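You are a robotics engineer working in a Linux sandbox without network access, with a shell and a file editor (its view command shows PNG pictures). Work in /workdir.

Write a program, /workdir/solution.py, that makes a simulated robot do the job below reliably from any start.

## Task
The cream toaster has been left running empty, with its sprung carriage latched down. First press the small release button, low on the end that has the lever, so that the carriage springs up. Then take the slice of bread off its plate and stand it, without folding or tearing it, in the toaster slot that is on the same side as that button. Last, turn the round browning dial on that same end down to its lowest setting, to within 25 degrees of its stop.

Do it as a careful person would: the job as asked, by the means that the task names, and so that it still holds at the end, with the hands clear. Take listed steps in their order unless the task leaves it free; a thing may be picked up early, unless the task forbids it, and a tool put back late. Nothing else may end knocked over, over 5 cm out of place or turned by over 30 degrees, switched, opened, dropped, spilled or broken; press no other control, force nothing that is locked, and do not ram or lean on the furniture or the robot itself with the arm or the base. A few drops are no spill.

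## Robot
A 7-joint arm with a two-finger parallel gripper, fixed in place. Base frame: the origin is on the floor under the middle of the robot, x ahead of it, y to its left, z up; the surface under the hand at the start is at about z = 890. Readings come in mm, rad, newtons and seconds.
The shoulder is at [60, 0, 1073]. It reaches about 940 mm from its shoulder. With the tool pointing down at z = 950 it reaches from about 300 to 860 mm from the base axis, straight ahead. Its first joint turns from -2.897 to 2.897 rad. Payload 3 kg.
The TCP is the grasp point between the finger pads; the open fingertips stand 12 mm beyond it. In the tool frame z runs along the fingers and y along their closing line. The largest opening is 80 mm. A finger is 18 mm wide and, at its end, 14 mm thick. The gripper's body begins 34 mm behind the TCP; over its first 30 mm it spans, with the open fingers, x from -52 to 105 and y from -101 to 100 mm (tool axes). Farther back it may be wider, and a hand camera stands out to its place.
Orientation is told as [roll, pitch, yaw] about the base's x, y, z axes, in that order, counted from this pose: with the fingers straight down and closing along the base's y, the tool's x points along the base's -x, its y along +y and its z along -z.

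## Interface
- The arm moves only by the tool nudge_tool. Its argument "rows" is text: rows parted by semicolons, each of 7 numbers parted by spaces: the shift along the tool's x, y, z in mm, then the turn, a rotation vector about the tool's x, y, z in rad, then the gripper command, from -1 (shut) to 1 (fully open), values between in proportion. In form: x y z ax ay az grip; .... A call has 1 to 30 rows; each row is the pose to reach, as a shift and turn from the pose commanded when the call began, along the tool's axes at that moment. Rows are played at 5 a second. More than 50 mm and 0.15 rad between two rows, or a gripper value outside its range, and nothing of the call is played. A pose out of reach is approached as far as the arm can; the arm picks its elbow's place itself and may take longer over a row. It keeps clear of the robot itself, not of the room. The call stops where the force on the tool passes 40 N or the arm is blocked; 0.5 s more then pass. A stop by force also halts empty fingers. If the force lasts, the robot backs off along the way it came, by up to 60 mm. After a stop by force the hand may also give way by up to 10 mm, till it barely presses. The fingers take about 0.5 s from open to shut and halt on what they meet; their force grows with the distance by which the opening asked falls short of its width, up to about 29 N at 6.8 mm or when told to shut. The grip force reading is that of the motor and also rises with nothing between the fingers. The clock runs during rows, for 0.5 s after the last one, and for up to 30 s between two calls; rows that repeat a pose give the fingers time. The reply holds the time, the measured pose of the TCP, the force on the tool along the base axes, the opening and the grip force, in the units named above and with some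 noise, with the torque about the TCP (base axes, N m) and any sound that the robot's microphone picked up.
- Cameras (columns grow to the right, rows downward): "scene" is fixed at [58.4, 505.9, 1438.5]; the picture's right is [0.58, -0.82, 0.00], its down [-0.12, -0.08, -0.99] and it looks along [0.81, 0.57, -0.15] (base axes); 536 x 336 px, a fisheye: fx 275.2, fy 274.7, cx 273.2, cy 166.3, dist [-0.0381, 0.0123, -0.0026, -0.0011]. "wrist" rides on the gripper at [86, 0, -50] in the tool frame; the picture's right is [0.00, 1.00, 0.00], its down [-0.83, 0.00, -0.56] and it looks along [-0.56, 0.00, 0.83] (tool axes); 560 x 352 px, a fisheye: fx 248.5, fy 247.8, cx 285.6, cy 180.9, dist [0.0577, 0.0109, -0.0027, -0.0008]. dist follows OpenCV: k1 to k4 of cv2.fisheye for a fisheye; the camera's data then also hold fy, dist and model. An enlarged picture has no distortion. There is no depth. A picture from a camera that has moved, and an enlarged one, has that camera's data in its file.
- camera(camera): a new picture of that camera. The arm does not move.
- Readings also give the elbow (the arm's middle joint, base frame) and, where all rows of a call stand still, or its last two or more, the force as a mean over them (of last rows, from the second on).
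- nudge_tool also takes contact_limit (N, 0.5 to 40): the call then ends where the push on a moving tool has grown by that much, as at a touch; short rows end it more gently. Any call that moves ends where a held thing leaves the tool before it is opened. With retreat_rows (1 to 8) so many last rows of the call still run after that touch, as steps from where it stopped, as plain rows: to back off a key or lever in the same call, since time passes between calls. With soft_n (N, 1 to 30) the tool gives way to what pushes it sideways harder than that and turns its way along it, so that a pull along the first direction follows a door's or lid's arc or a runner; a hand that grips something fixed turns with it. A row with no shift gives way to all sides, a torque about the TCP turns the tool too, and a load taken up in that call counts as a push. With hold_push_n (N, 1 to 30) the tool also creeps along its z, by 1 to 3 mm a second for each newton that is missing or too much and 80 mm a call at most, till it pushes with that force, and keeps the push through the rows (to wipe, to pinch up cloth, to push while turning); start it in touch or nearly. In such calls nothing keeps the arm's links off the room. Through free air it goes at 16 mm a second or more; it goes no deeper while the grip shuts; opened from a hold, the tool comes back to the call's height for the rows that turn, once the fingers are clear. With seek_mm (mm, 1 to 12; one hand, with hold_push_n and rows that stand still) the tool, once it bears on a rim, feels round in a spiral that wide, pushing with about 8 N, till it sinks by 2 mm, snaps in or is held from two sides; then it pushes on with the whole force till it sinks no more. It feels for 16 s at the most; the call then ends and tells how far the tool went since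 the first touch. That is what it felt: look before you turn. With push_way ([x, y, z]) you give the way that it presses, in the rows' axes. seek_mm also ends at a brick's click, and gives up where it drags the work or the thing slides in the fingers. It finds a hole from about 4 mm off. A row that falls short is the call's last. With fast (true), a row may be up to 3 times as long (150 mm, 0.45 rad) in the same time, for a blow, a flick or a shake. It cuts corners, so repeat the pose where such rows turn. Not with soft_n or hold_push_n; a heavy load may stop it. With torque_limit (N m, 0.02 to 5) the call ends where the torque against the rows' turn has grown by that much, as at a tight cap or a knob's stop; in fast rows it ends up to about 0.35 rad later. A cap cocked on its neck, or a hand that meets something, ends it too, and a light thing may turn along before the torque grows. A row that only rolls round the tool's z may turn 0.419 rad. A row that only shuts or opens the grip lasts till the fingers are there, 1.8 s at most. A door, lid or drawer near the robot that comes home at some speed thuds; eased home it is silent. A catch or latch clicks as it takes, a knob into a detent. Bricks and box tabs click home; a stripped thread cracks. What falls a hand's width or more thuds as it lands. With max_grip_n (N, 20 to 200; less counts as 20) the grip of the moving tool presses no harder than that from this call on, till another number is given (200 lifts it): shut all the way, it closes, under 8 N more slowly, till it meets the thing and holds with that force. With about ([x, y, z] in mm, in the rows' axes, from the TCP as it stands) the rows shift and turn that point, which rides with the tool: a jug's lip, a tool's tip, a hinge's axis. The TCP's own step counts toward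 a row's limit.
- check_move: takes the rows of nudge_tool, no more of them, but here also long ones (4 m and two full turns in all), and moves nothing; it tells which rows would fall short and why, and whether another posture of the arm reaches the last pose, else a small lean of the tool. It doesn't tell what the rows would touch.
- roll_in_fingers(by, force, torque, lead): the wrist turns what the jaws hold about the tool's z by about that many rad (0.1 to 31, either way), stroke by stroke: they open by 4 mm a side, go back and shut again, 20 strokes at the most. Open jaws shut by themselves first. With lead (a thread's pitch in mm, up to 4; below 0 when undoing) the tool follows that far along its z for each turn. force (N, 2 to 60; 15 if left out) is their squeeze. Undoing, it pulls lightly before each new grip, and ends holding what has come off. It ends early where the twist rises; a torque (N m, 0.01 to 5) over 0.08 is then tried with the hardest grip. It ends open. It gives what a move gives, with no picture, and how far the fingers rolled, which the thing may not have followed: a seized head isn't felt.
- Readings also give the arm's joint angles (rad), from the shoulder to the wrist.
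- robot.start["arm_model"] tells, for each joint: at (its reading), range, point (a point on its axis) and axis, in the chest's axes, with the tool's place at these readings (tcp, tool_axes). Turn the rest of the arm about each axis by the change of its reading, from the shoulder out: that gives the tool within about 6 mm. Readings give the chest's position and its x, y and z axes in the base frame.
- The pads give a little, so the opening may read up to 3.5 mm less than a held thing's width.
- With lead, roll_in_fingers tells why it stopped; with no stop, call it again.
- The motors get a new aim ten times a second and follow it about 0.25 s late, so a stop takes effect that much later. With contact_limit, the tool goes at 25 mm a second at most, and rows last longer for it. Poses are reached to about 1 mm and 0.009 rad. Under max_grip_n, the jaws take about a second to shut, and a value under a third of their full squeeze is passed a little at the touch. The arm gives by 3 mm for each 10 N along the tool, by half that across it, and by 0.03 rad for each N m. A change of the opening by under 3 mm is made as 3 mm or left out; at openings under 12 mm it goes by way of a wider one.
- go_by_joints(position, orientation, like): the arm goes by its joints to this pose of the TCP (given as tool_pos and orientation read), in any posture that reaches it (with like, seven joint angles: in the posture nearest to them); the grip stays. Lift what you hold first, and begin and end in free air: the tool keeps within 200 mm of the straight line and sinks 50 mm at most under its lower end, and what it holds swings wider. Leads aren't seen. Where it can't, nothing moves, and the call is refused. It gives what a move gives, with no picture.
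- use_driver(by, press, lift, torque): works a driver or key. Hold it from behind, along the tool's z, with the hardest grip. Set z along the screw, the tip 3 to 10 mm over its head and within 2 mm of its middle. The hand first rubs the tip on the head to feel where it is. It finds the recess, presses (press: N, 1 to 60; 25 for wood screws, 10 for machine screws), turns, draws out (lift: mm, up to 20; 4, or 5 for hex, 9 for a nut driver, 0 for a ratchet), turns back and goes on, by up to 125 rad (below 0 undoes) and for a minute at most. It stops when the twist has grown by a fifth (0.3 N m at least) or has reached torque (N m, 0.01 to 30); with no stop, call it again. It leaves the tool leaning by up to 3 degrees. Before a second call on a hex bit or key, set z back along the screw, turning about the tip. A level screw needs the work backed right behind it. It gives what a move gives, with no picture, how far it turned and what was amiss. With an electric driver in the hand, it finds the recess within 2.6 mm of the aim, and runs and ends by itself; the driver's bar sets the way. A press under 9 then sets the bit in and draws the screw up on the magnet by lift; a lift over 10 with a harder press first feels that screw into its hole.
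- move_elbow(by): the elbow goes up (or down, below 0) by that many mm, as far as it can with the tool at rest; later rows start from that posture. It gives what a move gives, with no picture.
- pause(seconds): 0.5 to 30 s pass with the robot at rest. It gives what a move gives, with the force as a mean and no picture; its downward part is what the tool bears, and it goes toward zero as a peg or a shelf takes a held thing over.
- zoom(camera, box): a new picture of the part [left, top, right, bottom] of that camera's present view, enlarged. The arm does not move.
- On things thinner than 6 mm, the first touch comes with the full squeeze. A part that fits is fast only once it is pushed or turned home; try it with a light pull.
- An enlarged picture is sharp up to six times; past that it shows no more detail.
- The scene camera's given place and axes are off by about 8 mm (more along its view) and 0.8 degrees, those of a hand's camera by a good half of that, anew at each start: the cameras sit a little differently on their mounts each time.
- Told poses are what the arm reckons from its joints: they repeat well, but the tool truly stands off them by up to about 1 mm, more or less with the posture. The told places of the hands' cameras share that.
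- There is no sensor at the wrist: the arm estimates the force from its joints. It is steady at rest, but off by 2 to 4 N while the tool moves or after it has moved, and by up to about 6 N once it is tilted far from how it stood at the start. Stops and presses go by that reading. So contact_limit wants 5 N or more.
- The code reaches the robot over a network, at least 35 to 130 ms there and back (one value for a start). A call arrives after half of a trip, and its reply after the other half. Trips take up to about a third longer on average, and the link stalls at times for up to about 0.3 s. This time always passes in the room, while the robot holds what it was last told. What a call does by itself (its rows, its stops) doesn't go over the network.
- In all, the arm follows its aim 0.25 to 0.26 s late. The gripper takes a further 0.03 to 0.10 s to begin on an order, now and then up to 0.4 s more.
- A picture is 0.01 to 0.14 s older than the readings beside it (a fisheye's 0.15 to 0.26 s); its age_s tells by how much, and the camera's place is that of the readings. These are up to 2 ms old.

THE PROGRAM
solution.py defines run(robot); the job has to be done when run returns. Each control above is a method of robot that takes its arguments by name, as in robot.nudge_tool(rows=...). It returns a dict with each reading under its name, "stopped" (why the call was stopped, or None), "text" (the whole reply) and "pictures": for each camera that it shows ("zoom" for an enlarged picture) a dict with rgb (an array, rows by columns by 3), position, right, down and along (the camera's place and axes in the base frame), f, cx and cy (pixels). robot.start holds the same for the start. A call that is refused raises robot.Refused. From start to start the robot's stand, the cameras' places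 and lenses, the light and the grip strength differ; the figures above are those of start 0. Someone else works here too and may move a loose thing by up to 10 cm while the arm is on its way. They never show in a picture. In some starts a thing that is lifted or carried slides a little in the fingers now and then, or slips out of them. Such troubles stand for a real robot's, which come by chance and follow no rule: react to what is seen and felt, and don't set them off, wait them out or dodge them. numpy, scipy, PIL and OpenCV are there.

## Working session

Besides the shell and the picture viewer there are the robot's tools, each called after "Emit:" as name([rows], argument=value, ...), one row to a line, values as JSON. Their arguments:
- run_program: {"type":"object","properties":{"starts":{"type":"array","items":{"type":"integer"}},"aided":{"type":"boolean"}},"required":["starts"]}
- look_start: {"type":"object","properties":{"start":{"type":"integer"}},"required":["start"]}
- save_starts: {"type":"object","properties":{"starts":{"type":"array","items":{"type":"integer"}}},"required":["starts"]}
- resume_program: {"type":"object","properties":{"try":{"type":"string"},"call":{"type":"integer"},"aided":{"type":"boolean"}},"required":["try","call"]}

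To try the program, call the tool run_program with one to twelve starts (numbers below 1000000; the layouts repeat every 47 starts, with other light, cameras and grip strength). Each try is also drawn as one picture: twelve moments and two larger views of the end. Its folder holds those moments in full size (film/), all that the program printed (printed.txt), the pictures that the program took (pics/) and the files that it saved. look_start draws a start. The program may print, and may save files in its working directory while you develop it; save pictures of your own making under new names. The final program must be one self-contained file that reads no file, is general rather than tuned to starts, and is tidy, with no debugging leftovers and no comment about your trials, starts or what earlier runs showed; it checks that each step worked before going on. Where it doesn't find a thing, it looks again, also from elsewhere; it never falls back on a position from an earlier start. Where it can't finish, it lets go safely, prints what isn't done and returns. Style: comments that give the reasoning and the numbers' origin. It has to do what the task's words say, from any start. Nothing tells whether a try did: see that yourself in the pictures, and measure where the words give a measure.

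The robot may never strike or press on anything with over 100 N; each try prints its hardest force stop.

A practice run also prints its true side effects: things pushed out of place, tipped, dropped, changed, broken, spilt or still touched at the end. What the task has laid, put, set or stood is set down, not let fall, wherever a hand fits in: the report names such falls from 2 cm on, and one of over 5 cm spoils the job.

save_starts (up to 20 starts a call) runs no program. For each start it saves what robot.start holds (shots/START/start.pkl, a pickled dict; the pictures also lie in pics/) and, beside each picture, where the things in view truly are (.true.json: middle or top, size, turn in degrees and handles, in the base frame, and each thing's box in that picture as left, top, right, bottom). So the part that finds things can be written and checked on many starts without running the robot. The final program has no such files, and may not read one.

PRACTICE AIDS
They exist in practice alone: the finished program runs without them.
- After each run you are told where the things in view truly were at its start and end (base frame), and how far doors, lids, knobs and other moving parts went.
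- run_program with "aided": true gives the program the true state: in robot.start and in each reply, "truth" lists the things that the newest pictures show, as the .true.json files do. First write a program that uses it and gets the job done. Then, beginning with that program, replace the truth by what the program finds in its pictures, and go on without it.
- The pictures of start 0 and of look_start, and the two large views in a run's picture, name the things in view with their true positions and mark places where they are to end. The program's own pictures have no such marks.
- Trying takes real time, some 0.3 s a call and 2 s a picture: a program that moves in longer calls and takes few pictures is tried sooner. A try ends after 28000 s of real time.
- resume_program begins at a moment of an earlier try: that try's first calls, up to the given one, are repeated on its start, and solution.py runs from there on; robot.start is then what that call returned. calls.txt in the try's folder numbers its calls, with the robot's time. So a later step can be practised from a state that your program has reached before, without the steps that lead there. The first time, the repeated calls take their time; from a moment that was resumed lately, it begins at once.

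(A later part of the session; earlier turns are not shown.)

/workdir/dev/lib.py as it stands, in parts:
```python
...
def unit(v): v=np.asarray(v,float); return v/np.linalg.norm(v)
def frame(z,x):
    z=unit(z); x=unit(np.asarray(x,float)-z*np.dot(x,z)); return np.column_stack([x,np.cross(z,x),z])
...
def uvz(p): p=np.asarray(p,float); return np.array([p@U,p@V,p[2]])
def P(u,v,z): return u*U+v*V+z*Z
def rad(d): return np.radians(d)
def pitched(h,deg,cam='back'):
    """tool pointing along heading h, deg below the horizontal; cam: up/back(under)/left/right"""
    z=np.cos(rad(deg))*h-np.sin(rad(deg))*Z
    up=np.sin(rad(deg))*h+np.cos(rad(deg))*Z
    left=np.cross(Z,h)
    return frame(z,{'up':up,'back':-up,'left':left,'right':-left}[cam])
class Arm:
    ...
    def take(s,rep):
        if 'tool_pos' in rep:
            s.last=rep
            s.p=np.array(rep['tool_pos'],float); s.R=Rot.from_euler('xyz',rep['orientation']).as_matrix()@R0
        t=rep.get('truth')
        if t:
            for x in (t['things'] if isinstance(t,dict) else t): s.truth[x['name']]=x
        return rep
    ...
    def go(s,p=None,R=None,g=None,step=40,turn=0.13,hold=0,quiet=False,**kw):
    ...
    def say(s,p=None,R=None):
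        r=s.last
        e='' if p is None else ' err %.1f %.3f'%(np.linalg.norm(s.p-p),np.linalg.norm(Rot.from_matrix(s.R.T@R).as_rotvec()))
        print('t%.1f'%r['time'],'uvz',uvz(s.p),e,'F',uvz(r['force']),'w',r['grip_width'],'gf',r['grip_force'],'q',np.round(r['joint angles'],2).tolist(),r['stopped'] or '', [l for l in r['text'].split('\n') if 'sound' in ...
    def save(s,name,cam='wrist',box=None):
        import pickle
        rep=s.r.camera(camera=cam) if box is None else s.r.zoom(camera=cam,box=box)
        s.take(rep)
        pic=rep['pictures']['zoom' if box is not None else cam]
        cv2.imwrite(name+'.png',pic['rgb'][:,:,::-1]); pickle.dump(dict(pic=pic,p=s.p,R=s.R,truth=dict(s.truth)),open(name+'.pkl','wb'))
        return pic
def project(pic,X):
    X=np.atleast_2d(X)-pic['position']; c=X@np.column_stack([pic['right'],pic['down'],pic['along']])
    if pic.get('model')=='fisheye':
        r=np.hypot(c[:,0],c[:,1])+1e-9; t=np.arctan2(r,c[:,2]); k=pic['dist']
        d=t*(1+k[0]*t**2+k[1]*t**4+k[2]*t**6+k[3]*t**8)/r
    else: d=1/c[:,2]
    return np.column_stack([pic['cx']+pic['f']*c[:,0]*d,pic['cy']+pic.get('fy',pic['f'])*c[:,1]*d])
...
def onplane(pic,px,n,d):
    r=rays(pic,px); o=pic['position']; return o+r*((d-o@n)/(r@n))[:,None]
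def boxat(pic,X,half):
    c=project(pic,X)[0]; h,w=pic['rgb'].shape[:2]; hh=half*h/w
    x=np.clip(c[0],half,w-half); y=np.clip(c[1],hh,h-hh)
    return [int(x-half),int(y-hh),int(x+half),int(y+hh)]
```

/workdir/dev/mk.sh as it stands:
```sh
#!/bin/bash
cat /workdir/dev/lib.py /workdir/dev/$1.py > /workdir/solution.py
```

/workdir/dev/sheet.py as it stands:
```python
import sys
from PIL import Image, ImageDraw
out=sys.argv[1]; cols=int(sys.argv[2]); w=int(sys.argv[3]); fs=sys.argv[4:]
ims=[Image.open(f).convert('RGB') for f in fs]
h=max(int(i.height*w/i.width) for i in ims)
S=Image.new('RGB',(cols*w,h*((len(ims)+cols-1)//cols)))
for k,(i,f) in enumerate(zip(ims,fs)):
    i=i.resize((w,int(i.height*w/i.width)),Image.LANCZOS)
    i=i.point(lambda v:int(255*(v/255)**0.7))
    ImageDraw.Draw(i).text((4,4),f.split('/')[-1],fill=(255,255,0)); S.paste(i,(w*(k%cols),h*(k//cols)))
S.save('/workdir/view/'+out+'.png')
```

View /workdir/view/a.png

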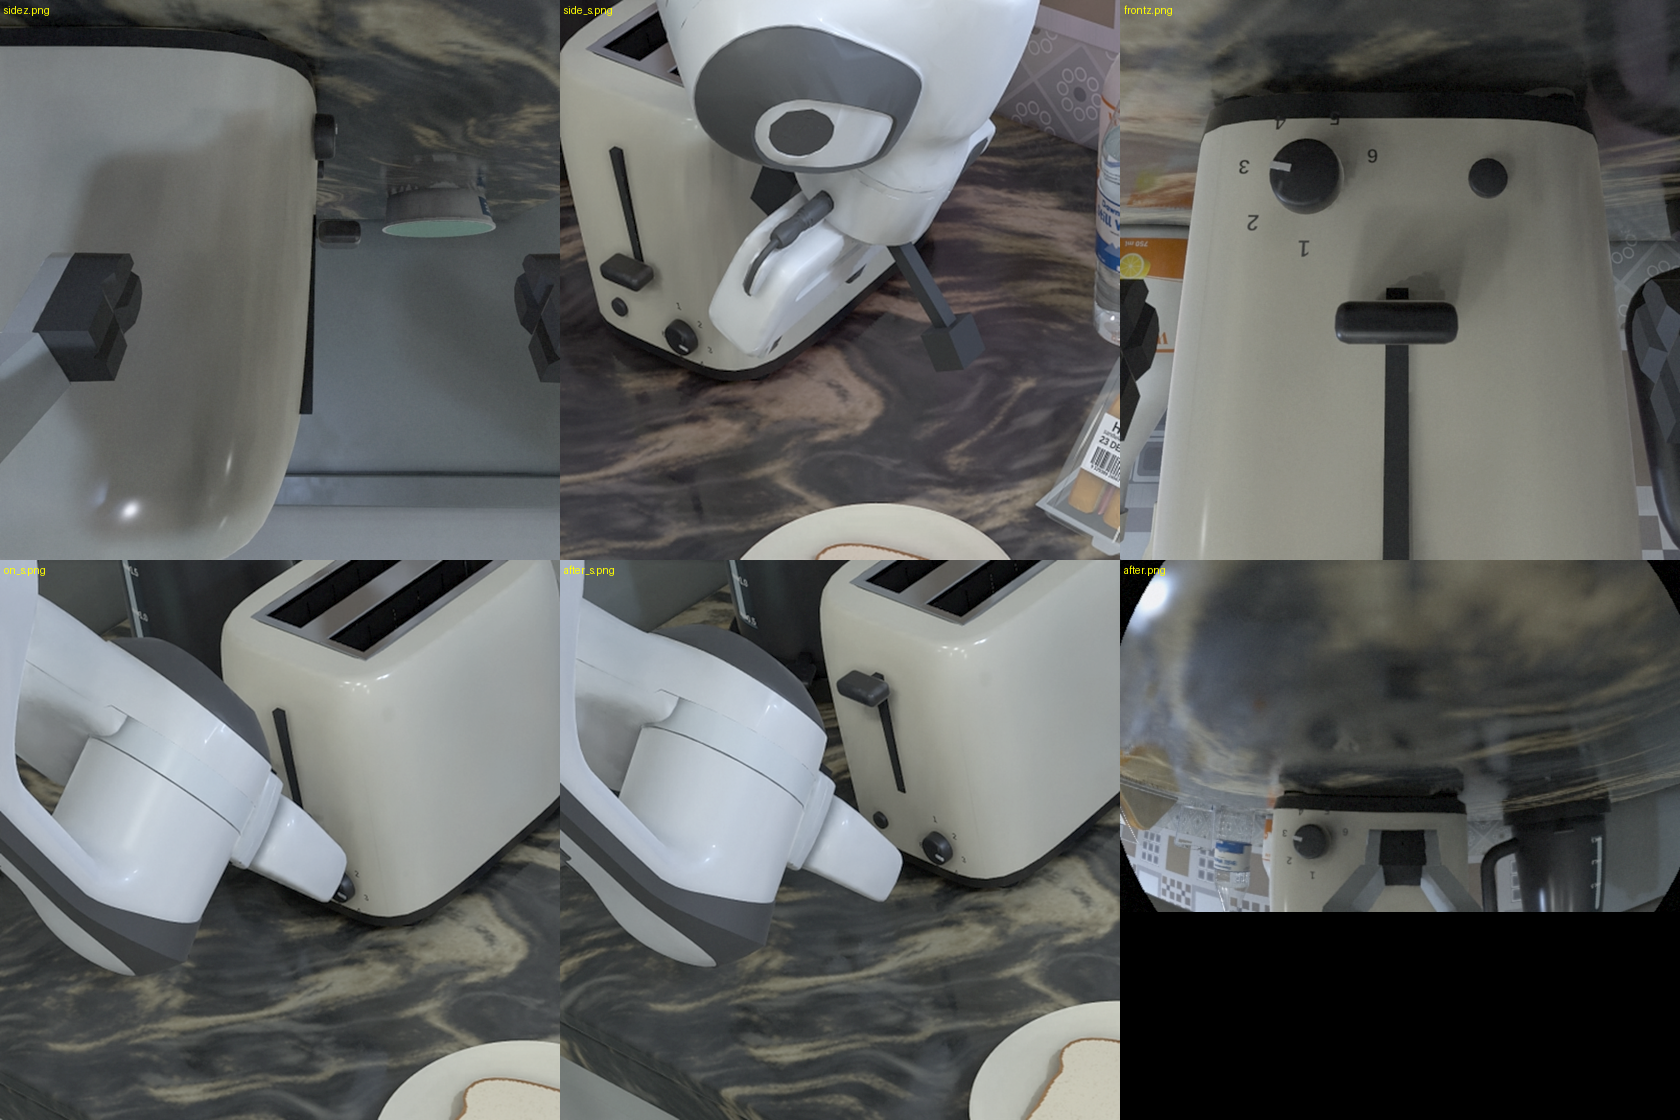

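```bash
cd /workdir; python3 - <<'E'
import sys; sys.path.insert(0,'dev')
from lib import *
import pickle
L=lambda n,r='006_start23':pickle.load(open(f'runs/{r}/{n}.pkl','rb'))
d=L('sidez'); pic=d['pic']; print(uvz(pic['position']))
print('lever',[uvz(p) for p in onplane(pic,[[319,233],[361,233],[340,221],[340,244]],V,84)])
print('dial',[uvz(p) for p in onplane(pic,[[315,135],[338,135],[327,114],[327,159]],V,66)])
print('face',[uvz(p) for p in onplane(pic,[[316,100],[316,180],[313,215],[307,330],[300,412],[290,470],[270,520],[230,555]],V,100)])
d=L('frontz'); pic=d['pic'];print(uvz(pic['position']))
print('lever',[uvz(p) for p in onplane(pic,[[216,322],[338,322],[277,302],[277,342]],U,596)])
print('dial',[uvz(p) for p in onplane(pic,[[150,172],[220,172],[185,139],[185,208]],U,606)])
print('btn',[uvz(p) for p in onplane(pic,[[349,177],[388,177],[368,158],[368,197]],U,612)])
print('nums',[uvz(p) for p in onplane(pic,[[183,248],[132,222],[124,167],[160,122],[214,120],[252,156]],U,617)])
print('base',[uvz(p) for p in onplane(pic,[[280,118],[280,93]],U,617)])
print('strip',[uvz(p) for p in onplane(pic,[[267,289],[288,289],[263,555],[289,555]],U,616)])
# hand outline from the scene zoom
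d=L('side_s'); pic=d['pic']; print('tcp',uvz(d['p']), uvz(d['R'][:,0]*100),uvz(d['R'][:,2]*100))
im=pic['rgb'][:,:,::-1].copy(); im=cv2.resize(im,None,fx=2,fy=2)
def box(c,h,Rb,col):
    C=np.array([[i,j,k] for i in(-1,1) for j in(-1,1) for k in(-1,1)])*h@Rb.T+c
    q=project(pic,C@d['R'].T+d['p'])*2
    for i in range(8):
        for j in range(i):
            if bin(i^j).count('1')==1: cv2.line(im,tuple(q[i].astype(int)),tuple(q[j].astype(int)),col,1)
Rc=np.array([[0,1,0],[-.83,0,-.56],[-.56,0,.83]]).T
box(np.array([86,0,-50])-Rc[:,2]*12,np.array([13,13,11]),Rc,(0,255,0))
box(np.array([0,0,-67]),np.array([20,101,33]),np.eye(3),(0,255,255))
cv2.imwrite('view/a.png',im[200:900,150:1000])
E
```

```text
[ 606.6 -159.9 1010.9]
lever [array([614.6,  84. , 979.8]), array([593.8,  84. , 979.8]), array([604.2,  84. , 974.1]), array([604.2,  84. , 985. ])]
dial [array([616.7,  66. , 935.1]), array([605.2,  66. , 935. ]), array([610.8,  66. , 923.8]), array([610.6,  66. , 947.4])]
face [array([618.1, 100. , 901.8]), array([617.2, 100. , 949.7]), array([618.5, 100. , 968.6]), array([ 620.3,  100. , 1023. ]), array([ 622.6,  100. , 1056.1]), array([ 626.3,  100. , 1077.1]), array([ 634. ,  100. , 1093.8]), array([ 649.8,  100. , 1105. ])]
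[417.1 100.2 978.6]
lever [array([596. ,  82.3, 978.2]), array([596. , 115.6, 978.2]), array([596. ,  99. , 973.2]), array([596. ,  99. , 983.1])]
dial [array([606. ,  58.5, 934.6]), array([606. ,  80.7, 934.6]), array([606. ,  68.9, 923.8]), array([606. ,  70.4, 945.9])]
btn [array([612. , 122.3, 935. ]), array([612., 135., 935.]), array([612. , 128.9, 928.7]), array([612. , 128.1, 941.4])]
nums [array([617. ,  68.8, 956.5]), array([617. ,  51.7, 948.4]), array([617. ,  47.2, 930.3]), array([617. ,  58. , 914.5]), array([617. ,  76.8, 913.8]), array([617. ,  90.3, 926.6])]
base [array([617. ,  99.8, 913.1]), array([617. ,  99.8, 903.8])]
strip [array([616. ,  95.7, 968.8]), array([616. , 102.2, 968.8]), array([ 616. ,   95.2, 1034.5]), array([ 616. ,  102.1, 1034.5])]
tcp [ 607.3  -59.8 1010.3] [ -0.4 -86.3 -50.5] [  0.5  50.5 -86.3]
```

View /workdir/view/a.png

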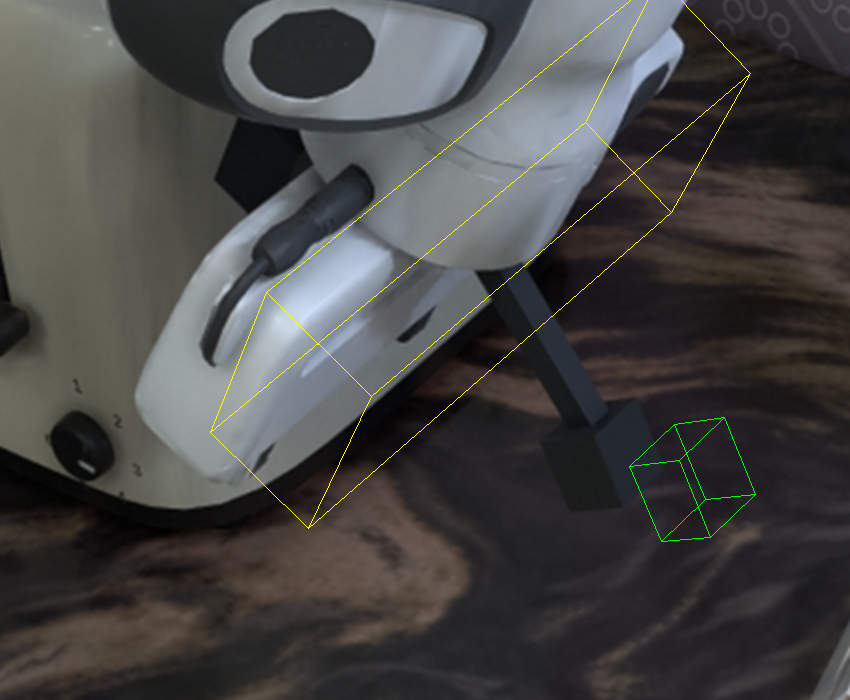

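```bash
cd /workdir; cat > dev/e3.py <<'E'
def run(robot):
    a=Arm(robot)
    sc=a.save('s0','scene')
    p=P(330,-250,1300)
    los=unit(p+60*Z-sc['position']); print(uvz(los*100))
    down=unit(-Z-los*np.dot(-Z,los))
    side=np.cross(los,down)
    a.go(P(400,0,1250),pitched(U,90,'back'))
    for n,x in (('h1',side),('h2',los),('h3',-side)):
        a.go(p,frame(down,x),hold=2,g=0)
        a.save(n,'scene',boxat(sc,a.p+70*Z,45))
    a.save('fing')
E
dev/mk.sh e3
```

```text
(no output)
```

Emit:
run_program(starts=[23], aided=true)

```text
start 23: the program ran to its end; ended at 12 s after 9 calls; force stops 0; side effects: none; picture: runs/007_start23/film.png
truly, at the start (base frame, mm): slice of bread middle [473.0, 204.0, 903.0]; toaster browning dial middle [383.0, 482.0, 928.0], turned to 100.0 degrees (shut 0.0, open 250.0); dish paste tub middle [63.0, 629.0, 908.0], turned -45.0 degrees; kettle switch middle [290.0, 747.0, 928.0], turned to 0.0 degrees (shut 0.0, open 14.0); kettle lid middle [322.0, 852.0, 1105.0], turned to -0.0 degrees (shut 0.0, open 82.0); toaster lever middle [439.0, 581.0, 941.0], slid to 75.2 (shut 0.0, open 76.0); toaster middle [461.0, 603.0, 985.0], turned -45.0 degrees; kettle middle [342.0, 832.0, 1004.0], turned -45.0 degrees
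truly, at the end (base frame, mm): toaster cancel button middle [343.0, 527.0, 928.0], slid to -0.0 (shut 0.0, open 2.0); slice of bread middle [473.0, 204.0, 903.0]; toaster browning dial middle [383.0, 482.0, 928.0], turned to 100.0 degrees (shut 0.0, open 250.0); side plate middle [474.0, 205.0, 900.0], turned -45.0 degrees
truly, parts that move: toaster browning dial turns from 0 (shut) to 250 (open) degrees: 100 at the start, 100 to 100 on the way, 100 at the end; kettle switch turns from 0 (shut) to 14 (open) degrees: 0 at the start, 0 to 0 on the way, 0 at the end; kettle lid turns from 0 (shut) to 82 (open) degrees: -0 at the start, -0 to -0 on the way, -0 at the end; toaster lever slides from 0 (shut) to 76 (open) mm: 75.2 at the start, 75.2 to 75.2 on the way, 75.2 at the end; toaster cancel button slides from 0 (shut) to 2 (open) mm: -0 at the start, -0 to -0 on the way, -0 at the end
[ 66.3  64.1 -38.7]
t2.3 uvz [ 400.    -0.1 1249.5]  err 0.5 0.008 F [ 0.5 -0.1  2.7] w 79.9 gf 0.0 q [1.33, -0.65, -0.3, 2.19, -0.17, 1.57, 0.3]  
t4.7 uvz [ 328.9 -249.  1302.2]  err 2.6 0.010 F [ 1.3 -0.7  0.7] w 40.0 gf 0.0 q [0.97, -0.58, -0.38, 1.98, -0.55, 1.93, 0.56]  
t8.4 uvz [ 330.7 -250.8 1299.6]  err 1.2 0.009 F [ 0.4 -0.4  0.6] w 40.0 gf 0.2 q [0.62, -0.53, -0.16, 2.0, -0.44, 1.84, 1.99]  
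t12.1 uvz [ 329.4 -249.8 1300.3]  err 0.7 0.004 F [-0.1 -0.6  0.1] w 40.0 gf 0.1 q [-1.86, -1.64, 0.53, 1.92, 0.8, 2.23, 2.07]
```

```bash
cd /workdir; python3 - <<'E'
import sys; sys.path.insert(0,'dev')
from lib import *
import pickle
L=lambda n,r='007_start23':pickle.load(open(f'runs/{r}/{n}.pkl','rb'))
out=[]
for n,ax in(('h1',0),('h2',1),('h3',0)):
    d=L(n); pic=d['pic']
    A,B=np.meshgrid(np.arange(-130,130,.4),np.arange(-240,40,.4))
    X=np.zeros(A.shape+(3,)); X[...,ax]=A; X[...,2]=B
    q=project(pic,X.reshape(-1,3)@d['R'].T+d['p']).reshape(A.shape+(2,)).astype(np.float32)
    im=cv2.remap(pic['rgb'][:,:,::-1].copy(),q[...,0],q[...,1],cv2.INTER_CUBIC)
    im=(255*(im/255.)**.6).astype(np.uint8)
    for k in range(-120,130,20):
        cv2.line(im,(int((k+130)/.4),0),(int((k+130)/.4),700),(0,255,255) if k==0 else (0,120,0),1); cv2.putText(im,str(k),(int((k+130)/.4),12),0,.35,(0,255,255))
    for k in range(-220,40,20):
        cv2.line(im,(0,int((k+240)/.4)),(650,int((k+240)/.4)),(0,255,255) if k==0 else (0,120,0),1); cv2.putText(im,str(k),(0,int((k+240)/.4)),0,.35,(0,255,255))
    out.append(im)
cv2.imwrite('view/a.png',np.hstack(out))
E
```

```text
(no output)
```

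View /workdir/view/a.png

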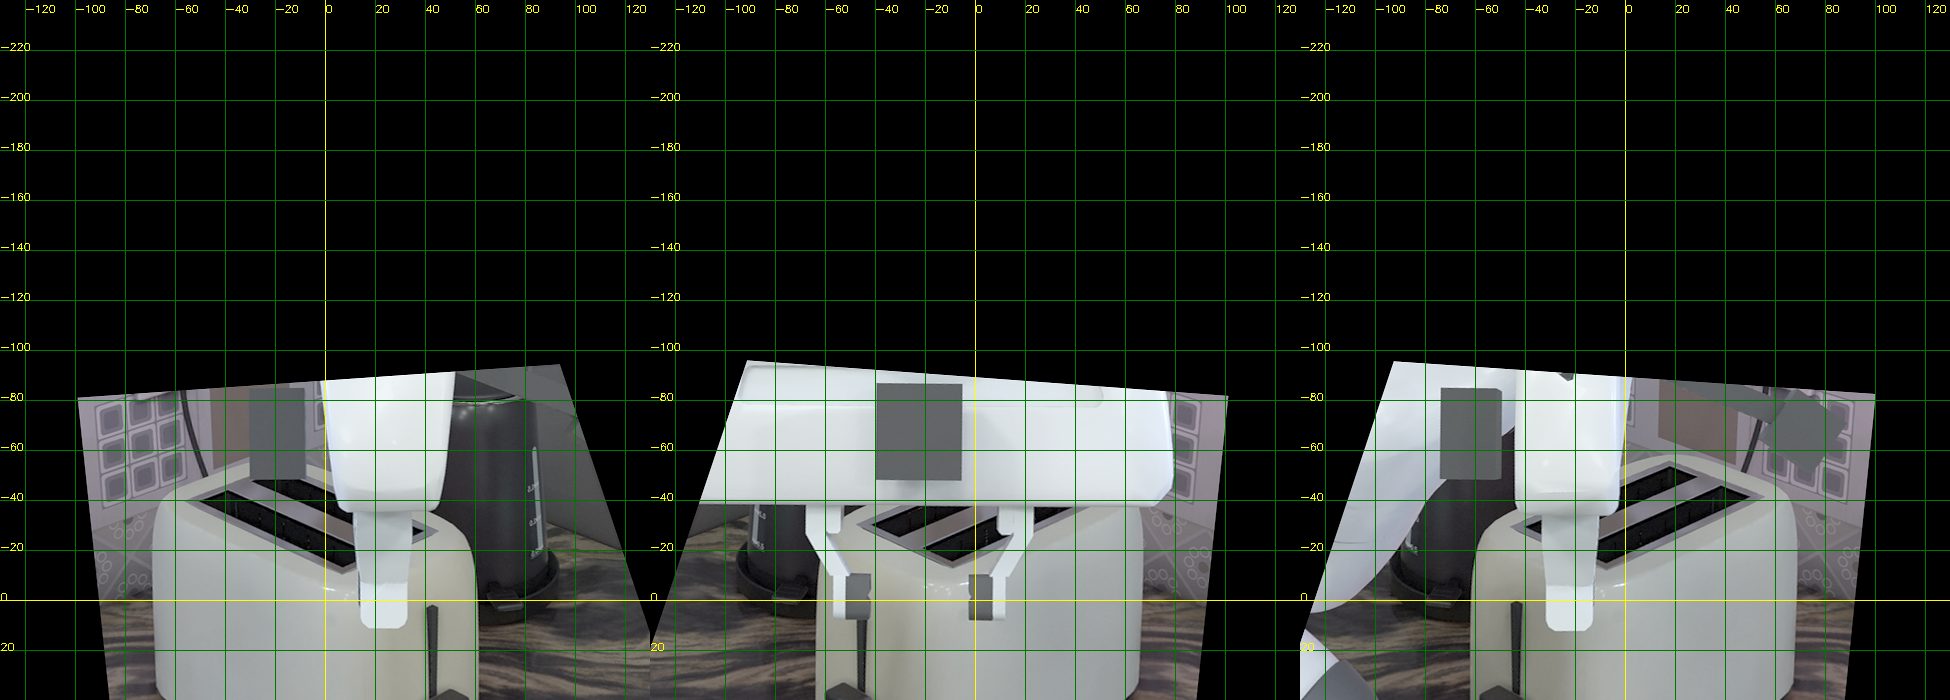

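```bash
cd /workdir
cat > dev/e4.py <<'E'
def hd(deg): return np.array([np.cos(rad(deg)),np.sin(rad(deg)),0])
def bread(a):
    t=a.truth['slice of bread']; return np.array(t['centre']),np.array(t['corners']),t['top_z']
def run(robot):
    a=Arm(robot)
    sc=a.save('s0','scene')
    c,cs,top=bread(a); c[2]=0
    a.go(c+1100*Z-60*U,pitched(U,90,'back'),g=-1)
    n=hd(235); R=pitched(-n,90,'back')
    a.go(c+n*64+950*Z,R)
    for r in (64,74,84,100,125):
        a.go(c+n*r+930*Z,R,hold=1,quiet=True)
        a.go(c+n*r+895*Z,R,step=2,contact_limit=5,quiet=True)
        print('r',r,'tip z %.1f'%(a.p[2]-12),a.last['force'],a.last['stopped'])
        a.go(c+n*r+930*Z,R,quiet=True)
    a.go(c+950*Z,R,quiet=True)
    a.go(c+930*Z,R,hold=1,quiet=True)
    for z in (924,922,921,920,919,918):
        rep=a.go(c+z*Z,R,hold=3,quiet=True); print('bread top: tip z %.1f'%(a.p[2]-12),rep['mean force'])
        if rep['mean force'][2]>6: break
    a.go(c+990*Z,R)
    d=hd(279); R=pitched(-d,90,'back')
    a.go(c-d*58+990*Z,R,g=0.5,hold=2)
    a.save('p0'); print(bread(a))
    a.go(c-d*58+919*Z,R,hold=1,contact_limit=6)
    a.save('p1'); a.save('p1s','scene',boxat(sc,c+905*Z,40))
    a.go(c-d*30+914*Z,R,step=4,contact_limit=6)
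    a.save('p2'); print(bread(a))
    a.go(c+d*15+914*Z,R,step=4,contact_limit=6)
    a.save('p3'); print(bread(a))
    a.go(c+d*10+1020*Z,R)
    a.save('p4'); a.save('p4s','scene',boxat(sc,c+905*Z,40)); print(bread(a),a.truth['side plate'])
E
dev/mk.sh e4
```

```text
(no output)
```

Emit:
run_program(starts=[23], aided=true)

```text
start 23: the program ran to its end; ended at 53 s after 39 calls; force stops 1, the hardest at 40 N; side effects: none; picture: runs/008_start23/film.png
truly, at the start (base frame, mm): slice of bread middle [473.0, 204.0, 903.0]; toaster browning dial middle [383.0, 482.0, 928.0], turned to 100.0 degrees (shut 0.0, open 250.0); dish paste tub middle [63.0, 629.0, 908.0], turned -45.0 degrees; kettle switch middle [290.0, 747.0, 928.0], turned to 0.0 degrees (shut 0.0, open 14.0); kettle lid middle [322.0, 852.0, 1105.0], turned to -0.0 degrees (shut 0.0, open 82.0); toaster lever middle [439.0, 581.0, 941.0], slid to 75.2 (shut 0.0, open 76.0); toaster middle [461.0, 603.0, 985.0], turned -45.0 degrees; kettle middle [342.0, 832.0, 1004.0], turned -45.0 degrees
truly, at the end (base frame, mm): toaster cancel button middle [343.0, 527.0, 928.0], slid to -0.0 (shut 0.0, open 2.0); slice of bread middle [480.0, 143.0, 910.0]; toaster browning dial middle [383.0, 482.0, 928.0], turned to 100.0 degrees (shut 0.0, open 250.0); side plate middle [474.0, 205.0, 900.0], turned -45.0 degrees; sandwich pack cover middle [686.0, 312.0, 939.0], turned -51.0 degrees; ham sandwich middle [689.0, 315.0, 916.0]; sandwich pack middle [689.0, 315.0, 894.0], turned -51.0 degrees; sandwich pack cover middle [761.0, 230.0, 939.0], turned -37.0 degrees; cheese sandwich middle [764.0, 233.0, 915.0]; sandwich pack middle [764.0, 234.0, 894.0], turned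 -37.0 degrees; still water bottle middle [721.0, 481.0, 996.0], turned -45.0 degrees; top drawer middle [542.0, 231.0, 643.0], slid to 0.0 (shut 0.0, open 380.0); lid middle [721.0, 481.0, 1100.0], turned -45.0 degrees; toaster lever middle [439.0, 581.0, 941.0], slid to 75.2 (shut 0.0, open 76.0); toaster middle [461.0, 603.0, 985.0], turned -45.0 degrees; tumbler middle [820.0, 410.0, 936.0], turned -45.0 degrees
truly, parts that move: toaster browning dial turns from 0 (shut) to 250 (open) degrees: 100 at the start, 100 to 100 on the way, 100 at the end; kettle switch turns from 0 (shut) to 14 (open) degrees: 0 at the start, 0 to 0 on the way, 0 at the end; kettle lid turns from 0 (shut) to 82 (open) degrees: -0 at the start, -0 to -0 on the way, -0 at the end; toaster lever slides from 0 (shut) to 76 (open) mm: 75.2 at the start, 75.2 to 75.2 on the way, 75.2 at the end; top drawer slides from 0 (shut) to 380 (open) mm: 0 at the start, 0 to 0 on the way, 0 at the end; toaster cancel button slides from 0 (shut) to 2 (open) mm: -0 at the start, -0 to -0 on the way, -0 at the end
e tool got
r 74 tip z 904.3 [0.8, 0.7, 2.8] stopped in row 9: the force on the tool changed by as much as was asked; the commanded pose now lies on the row's line, as far along as the tool got
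r 84 tip z 909.2 [0.1, -0.8, 1.3] stopped in row 7: the force on the tool changed by as much as was asked; the commanded pose now lies on the row's line, as far along as the tool got
r 100 tip z 910.2 [-0.1, -0.4, 1.6] stopped in row 6: the force on the tool changed by as much as was asked; the commanded pose now lies on the row's line, as far along as the tool got
r 125 tip z 890.2 [-0.3, -0.7, 1.8] stopped in row 17: the force on the tool passed its limit at 40 N (the readings are from after the stop); the commanded pose is now the measured one
bread top: tip z 912.2 [-0.09, -0.99, 2.24]
bread top: tip z 909.7 [-0.53, -0.37, 1.94]
bread top: tip z 909.3 [0.2, -0.77, 1.78]
bread top: tip z 908.6 [0.27, -0.7, 2.69]
bread top: tip z 906.7 [0.44, -0.56, 3.53]
bread top: tip z 906.2 [0.49, -0.4, 3.15]
t39.9 uvz [ 479.5 -190.6  989.8]  err 0.9 0.007 F [-0.3 -0.6  1.9] w 0.0 gf 21.9 q [1.28, -0.21, -0.82, 2.46, -0.21, 0.84, -0.34]  
t42.1 uvz [ 512.2 -143.   989.4]  err 0.9 0.007 F [-1.6 -0.5 -0.3] w 59.9 gf 0.0 q [1.42, -0.13, -0.84, 2.4, -0.14, 0.84, -1.06]  
(array([473., 205., 903.]), array([[540., 215., 900.],
       [461., 272., 903.],
       [408., 184., 907.],
       [483., 137., 899.]]), 909.0)
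t45.8 uvz [ 513.  -143.   919.2]  err 0.4 0.008 F [-0.1 -0.2  3.4] w 59.9 gf 0.1 q [1.4, 0.08, -0.83, 2.45, 0.1, 0.65, -1.22]  
t48.2 uvz [ 496.  -165.8  914.7]  err 0.8 0.003 F [1.8 0.4 1.7] w 59.9 gf 0.3 q [1.37, 0.04, -0.85, 2.49, 0.06, 0.62, -1.25]  
(array([475., 186., 903.]), array([[543., 190., 906.],
       [461., 252., 901.],
       [408., 174., 907.],
       [478., 119., 907.]]), 916.0)
t51.4 uvz [ 470.4 -202.7  913.9]  err 0.6 0.009 F [ 1.4 -0.4  1.9] w 59.9 gf 0.1 q [1.31, -0.0, -0.88, 2.54, 0.0, 0.6, -1.3]  
(array([481., 143., 910.]), array([[548., 147., 912.],
       [469., 209., 901.],
       [413., 131., 911.],
       [479.,  76., 920.]]), 931.0)
t52.7 uvz [ 473.1 -198.4 1019.5]  err 0.6 0.005 F [ 0.9 -0.4  1.2] w 59.9 gf 0.0 q [1.33, -0.32, -0.87, 2.43, -0.3, 0.94, -1.06]  
(array([480., 143., 910.]), array([[548., 147., 912.],
       [475., 210., 903.],
       [413., 131., 912.],
       [479.,  76., 920.]]), 930.0) {'name': 'side plate', 'centre': [474.0, 205.0, 900.0], 'size': [200.0, 197.0, 20.0], 'yaw': -45.0, 'tilt': 0, 'foot_top_z': [890.0, 910.0]}
```

```bash
cd /workdir/runs/008_start23; python3 ../../dev/sheet.py a 3 600 p0.png p1.png p2.png p3.png p4.png p4s.png; grep "^r " printed.txt | cut -c1-50; tail -12 calls.txt; grep -c . calls.txt
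```

```text
r 64 tip z 901.1 [-0.1, -0.7, 4.3] stopped in row 
r 74 tip z 904.3 [0.8, 0.7, 2.8] stopped in row 9:
r 84 tip z 909.2 [0.1, -0.8, 1.3] stopped in row 7
r 100 tip z 910.2 [-0.1, -0.4, 1.6] stopped in row
r 125 tip z 890.2 [-0.3, -0.7, 1.8] stopped in row
28 42.1 s nudge_tool
29 42.2 s camera
30 45.8 s nudge_tool
31 45.9 s camera
32 46.0 s zoom
33 48.2 s nudge_tool
34 48.4 s camera
35 51.4 s nudge_tool
36 51.5 s camera
37 52.7 s nudge_tool
38 52.8 s camera
39 52.9 s zoom
39
```

View /workdir/view/a.png

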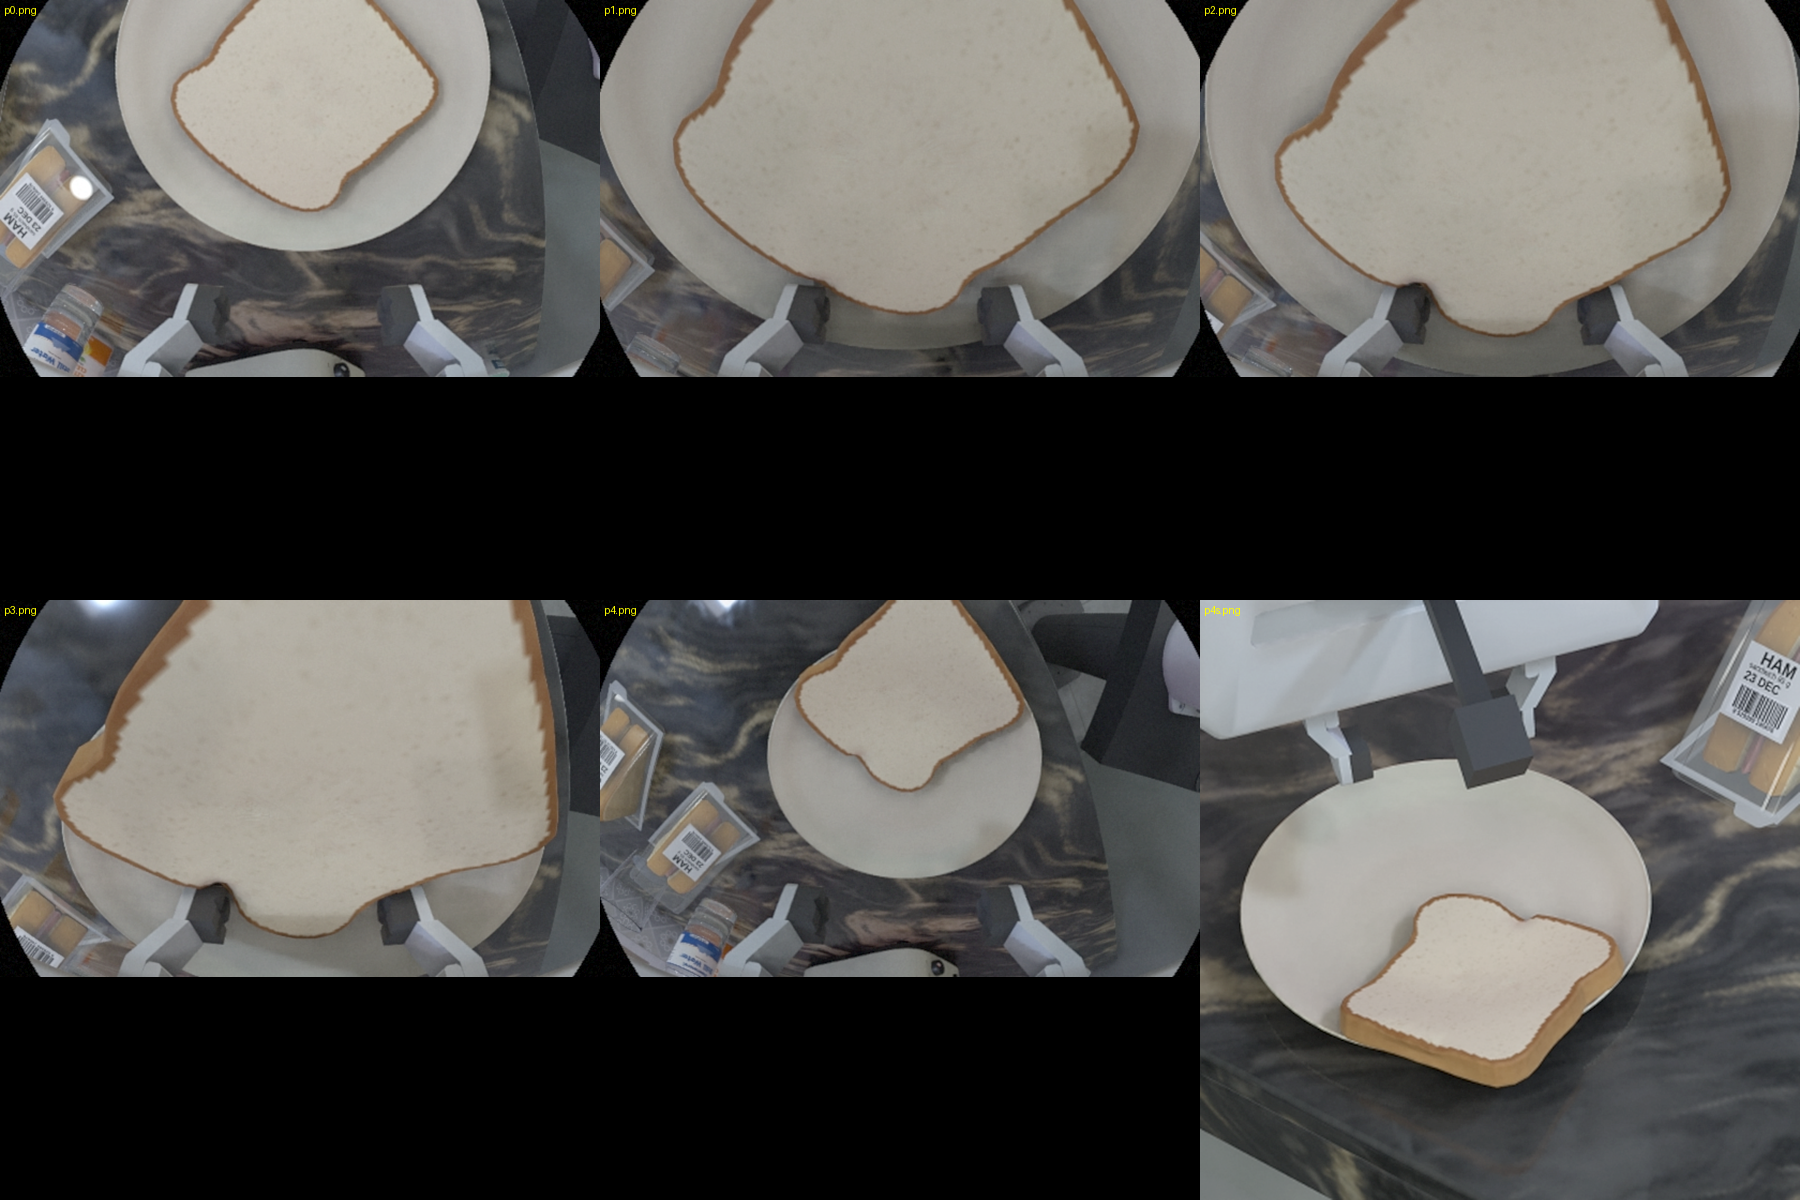

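```bash
cd /workdir
cat > dev/e5.py <<'E'
def hd(deg): return np.array([np.cos(rad(deg)),np.sin(rad(deg)),0])
def bread(a):
    t=a.truth['slice of bread']; return np.array(t['centre']),np.array(t['corners']),t['top_z']
def G(w): return w/40-1
def play(a,items,**kw):
    t='; '.join('%.2f %.2f %.2f %.4f %.4f %.4f %.3f'%(*(a.R.T@(p-a.p)),*Rot.from_matrix(a.R.T@R).as_rotvec(),G(w)) for p,R,w in items)
    a.g=G(items[-1][2]); rep=a.take(a.r.nudge_tool(rows=t,**kw)); a.say(*items[-1][:2]); return rep
def run(robot):
    a=Arm(robot)
    sc=a.save('s0','scene')
    c,cs,top=bread(a); lead=cs[np.argmin(cs[:,1])].copy(); lead[2]=890
    h=unit((c-lead)*[1,1,0]); print('heading',np.degrees(np.arctan2(h[1],h[0])))
    def pose(s,ht,w,th):
        R=pitched(h,th,'left'); up=np.sin(rad(th))*h+np.cos(rad(th))*Z
        return lead+s*h+ht*Z+up*w/2-12*R[:,2],R,w
    def snap(n):
        a.save(n); a.save(n+'s','scene',boxat(sc,lead+40*Z+30*h,40)); print(n,bread(a)[0],bread(a)[1].tolist(),bread(a)[2])
    p,R,w=pose(-25,90,80,45)
    a.go(p+30*Z,pitched(h,90,'left'),g=1)
    a.go(p,R)
    a.go(*pose(-15,22,80,45)[:2],step=10,contact_limit=8,hold=1)
    snap('g0')
    a.go(*pose(22,18,80,45)[:2],step=5,contact_limit=8,hold=1)
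    snap('g1')
    play(a,[pose(23,23,80,45),pose(24,28,72,44),pose(26,34,62,43),pose(28,40,50,42)])
    snap('g2')
    play(a,[pose(30,46,40,41),pose(33,52,30,40),pose(36,57,24,39),pose(38,60,18,38)])
    snap('g3')
    for w in (14,11,8):
        play(a,[pose(38,60,w,38)]*4)
    snap('g4')
    a.go(a.p+60*Z,step=15,hold=2)
    snap('g5')
    a.go(a.p+60*Z,pitched(h,90,'left'),hold=2)
    a.save('g6'); a.save('g6s','scene',boxat(sc,a.p-30*Z,40)); print(bread(a),a.p)
E
dev/mk.sh e5
```

```text
(no output)
```

Emit:
resume_program(try="008_start23", call=38, aided=true)

```text
start 23: the program ran to its end; ended at 77 s after 26 calls; force stops 1, the hardest at 40 N; side effects: none; picture: runs/009_start23/film.png
truly, at the start (base frame, mm): slice of bread middle [473.0, 204.0, 903.0]; toaster browning dial middle [383.0, 482.0, 928.0], turned to 100.0 degrees (shut 0.0, open 250.0); dish paste tub middle [63.0, 629.0, 908.0], turned -45.0 degrees; kettle switch middle [290.0, 747.0, 928.0], turned to 0.0 degrees (shut 0.0, open 14.0); kettle lid middle [322.0, 852.0, 1105.0], turned to -0.0 degrees (shut 0.0, open 82.0); toaster lever middle [439.0, 581.0, 941.0], slid to 75.2 (shut 0.0, open 76.0); toaster middle [461.0, 603.0, 985.0], turned -45.0 degrees; kettle middle [342.0, 832.0, 1004.0], turned -45.0 degrees
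truly, at the end (base frame, mm): slice of bread middle [480.0, 160.0, 906.0]; side plate middle [474.0, 205.0, 900.0], turned -45.0 degrees; sandwich pack cover middle [686.0, 312.0, 939.0], turned -51.0 degrees; ham sandwich middle [689.0, 315.0, 916.0]; sandwich pack cover middle [761.0, 230.0, 939.0], turned -37.0 degrees; sandwich pack middle [689.0, 315.0, 894.0], turned -51.0 degrees; cheese sandwich middle [764.0, 233.0, 915.0]; sandwich pack middle [764.0, 234.0, 894.0], turned -37.0 degrees; lid middle [721.0, 481.0, 1100.0], turned -45.0 degrees
truly, parts that move: toaster browning dial turns from 0 (shut) to 250 (open) degrees: 100 at the start, 100 to 100 on the way, 100 at the end; kettle switch turns from 0 (shut) to 14 (open) degrees: 0 at the start, 0 to 0 on the way, 0 at the end; kettle lid turns from 0 (shut) to 82 (open) degrees: -0 at the start, -0 to -0 on the way, -0 at the end; toaster lever slides from 0 (shut) to 76 (open) mm: 75.2 at the start, 75.2 to 75.2 on the way, 75.2 at the end; top drawer slides from 0 (shut) to 380 (open) mm: 0 at the start, 0 to 0 on the way, 0 at the end; toaster cancel button slides from 0 (shut) to 2 (open) mm: -0 at the start, -0 to -0 on the way, -0 at the end
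heading 89.14490260373329
t56.3 uvz [ 389.5 -288.7 1047. ]  err 0.9 0.004 F [-0.1 -0.1  1.2] w 79.9 gf 0.0 q [0.85, -0.43, -0.65, 2.49, -0.3, 1.02, 0.42]  
t58.3 uvz [ 388.3 -287.8 1015.9]  err 1.2 0.009 F [-3.   0.5  1.1] w 79.9 gf 0.2 q [1.14, -0.67, -1.21, 2.61, 0.22, 0.81, -0.13]  
t61.8 uvz [ 396.1 -282.2  949.3]  err 0.8 0.006 F [-1.8  1.4  2. ] w 79.9 gf 0.0 q [1.35, -0.63, -1.44, 2.65, 0.28, 0.63, -0.26]  
g0 [480. 143. 910.] [[548.0, 147.0, 912.0], [475.0, 210.0, 903.0], [413.0, 131.0, 912.0], [479.0, 76.0, 920.0]] 930.0
t64.5 uvz [ 422.6 -256.3  944.8]  err 0.4 0.006 F [-1.3  0.9  0.8] w 79.9 gf 0.1 q [1.47, -0.62, -1.46, 2.66, 0.33, 0.55, -0.24]  
g1 [480. 154. 908.] [[548.0, 157.0, 909.0], [475.0, 221.0, 903.0], [412.0, 140.0, 908.0], [482.0, 88.0, 921.0]] 929.0
t66.1 uvz [ 418.  -259.4  956.9]  err 0.7 0.004 F [-1.3  0.6  0.2] w 50.0 gf 0.1 q [1.42, -0.66, -1.44, 2.66, 0.33, 0.59, -0.26]  
g2 [480. 161. 909.] [[548.0, 162.0, 908.0], [468.0, 226.0, 900.0], [412.0, 147.0, 906.0], [478.0, 101.0, 938.0]] 945.0
t67.7 uvz [ 417.3 -261.1  964.2]  err 0.5 0.004 F [-2.3  2.2  1.5] w 18.1 gf 0.2 q [1.41, -0.72, -1.46, 2.65, 0.34, 0.61, -0.28]  
g3 [480. 162. 910.] [[548.0, 162.0, 908.0], [468.0, 226.0, 900.0], [412.0, 146.0, 907.0], [485.0, 114.0, 947.0]] 953.0
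t69.3 uvz [ 415.3 -262.4  963. ]  err 0.8 0.005 F [-2.9  1.1  1.9] w 14.0 gf 0.0 q [1.4, -0.72, -1.46, 2.65, 0.34, 0.61, -0.28]  
t70.7 uvz [ 415.6 -262.3  961.9]  err 0.5 0.007 F [-2.8  0.8  2.1] w 11.1 gf 0.0 q [1.41, -0.72, -1.47, 2.65, 0.34, 0.62, -0.28]  
t72.1 uvz [ 415.  -264.   960.5]  err 0.7 0.007 F [-2.5  1.1  2.4] w 8.1 gf 0.1 q [1.41, -0.71, -1.47, 2.65, 0.34, 0.62, -0.29]  
g4 [480. 160. 906.] [[548.0, 162.0, 908.0], [468.0, 226.0, 900.0], [412.0, 147.0, 906.0], [478.0, 92.0, 919.0]] 928.0
t74.2 uvz [ 414.8 -263.9 1020.7]  err 0.3 0.000 F [-2.2  0.5  0.6] w 8.1 gf 0.1 q [1.25, -0.74, -1.26, 2.62, 0.31, 0.74, -0.16]  
g5 [480. 160. 906.] [[548.0, 162.0, 908.0], [468.0, 226.0, 900.0], [412.0, 147.0, 906.0], [478.0, 92.0, 919.0]] 928.0
t76.9 uvz [ 414.8 -264.5 1080.8]  err 0.6 0.006 F [-0.6 -1.1  1.4] w 8.1 gf 0.0 q [0.86, -0.42, -0.56, 2.42, -0.25, 1.09, 0.47]  
(array([480., 160., 906.]), array([[548., 162., 908.],
       [468., 226., 900.],
       [412., 147., 906.],
       [478.,  92., 919.]]), 928.0) [ 480.3  106.3 1080.8]
```

```bash
cd /workdir/runs/009_start23; python3 ../../dev/sheet.py a 4 460 g0.png g1.png g2.png g3.png g0s.png g1s.png g2s.png g3s.png
```

```text
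(no output)
```

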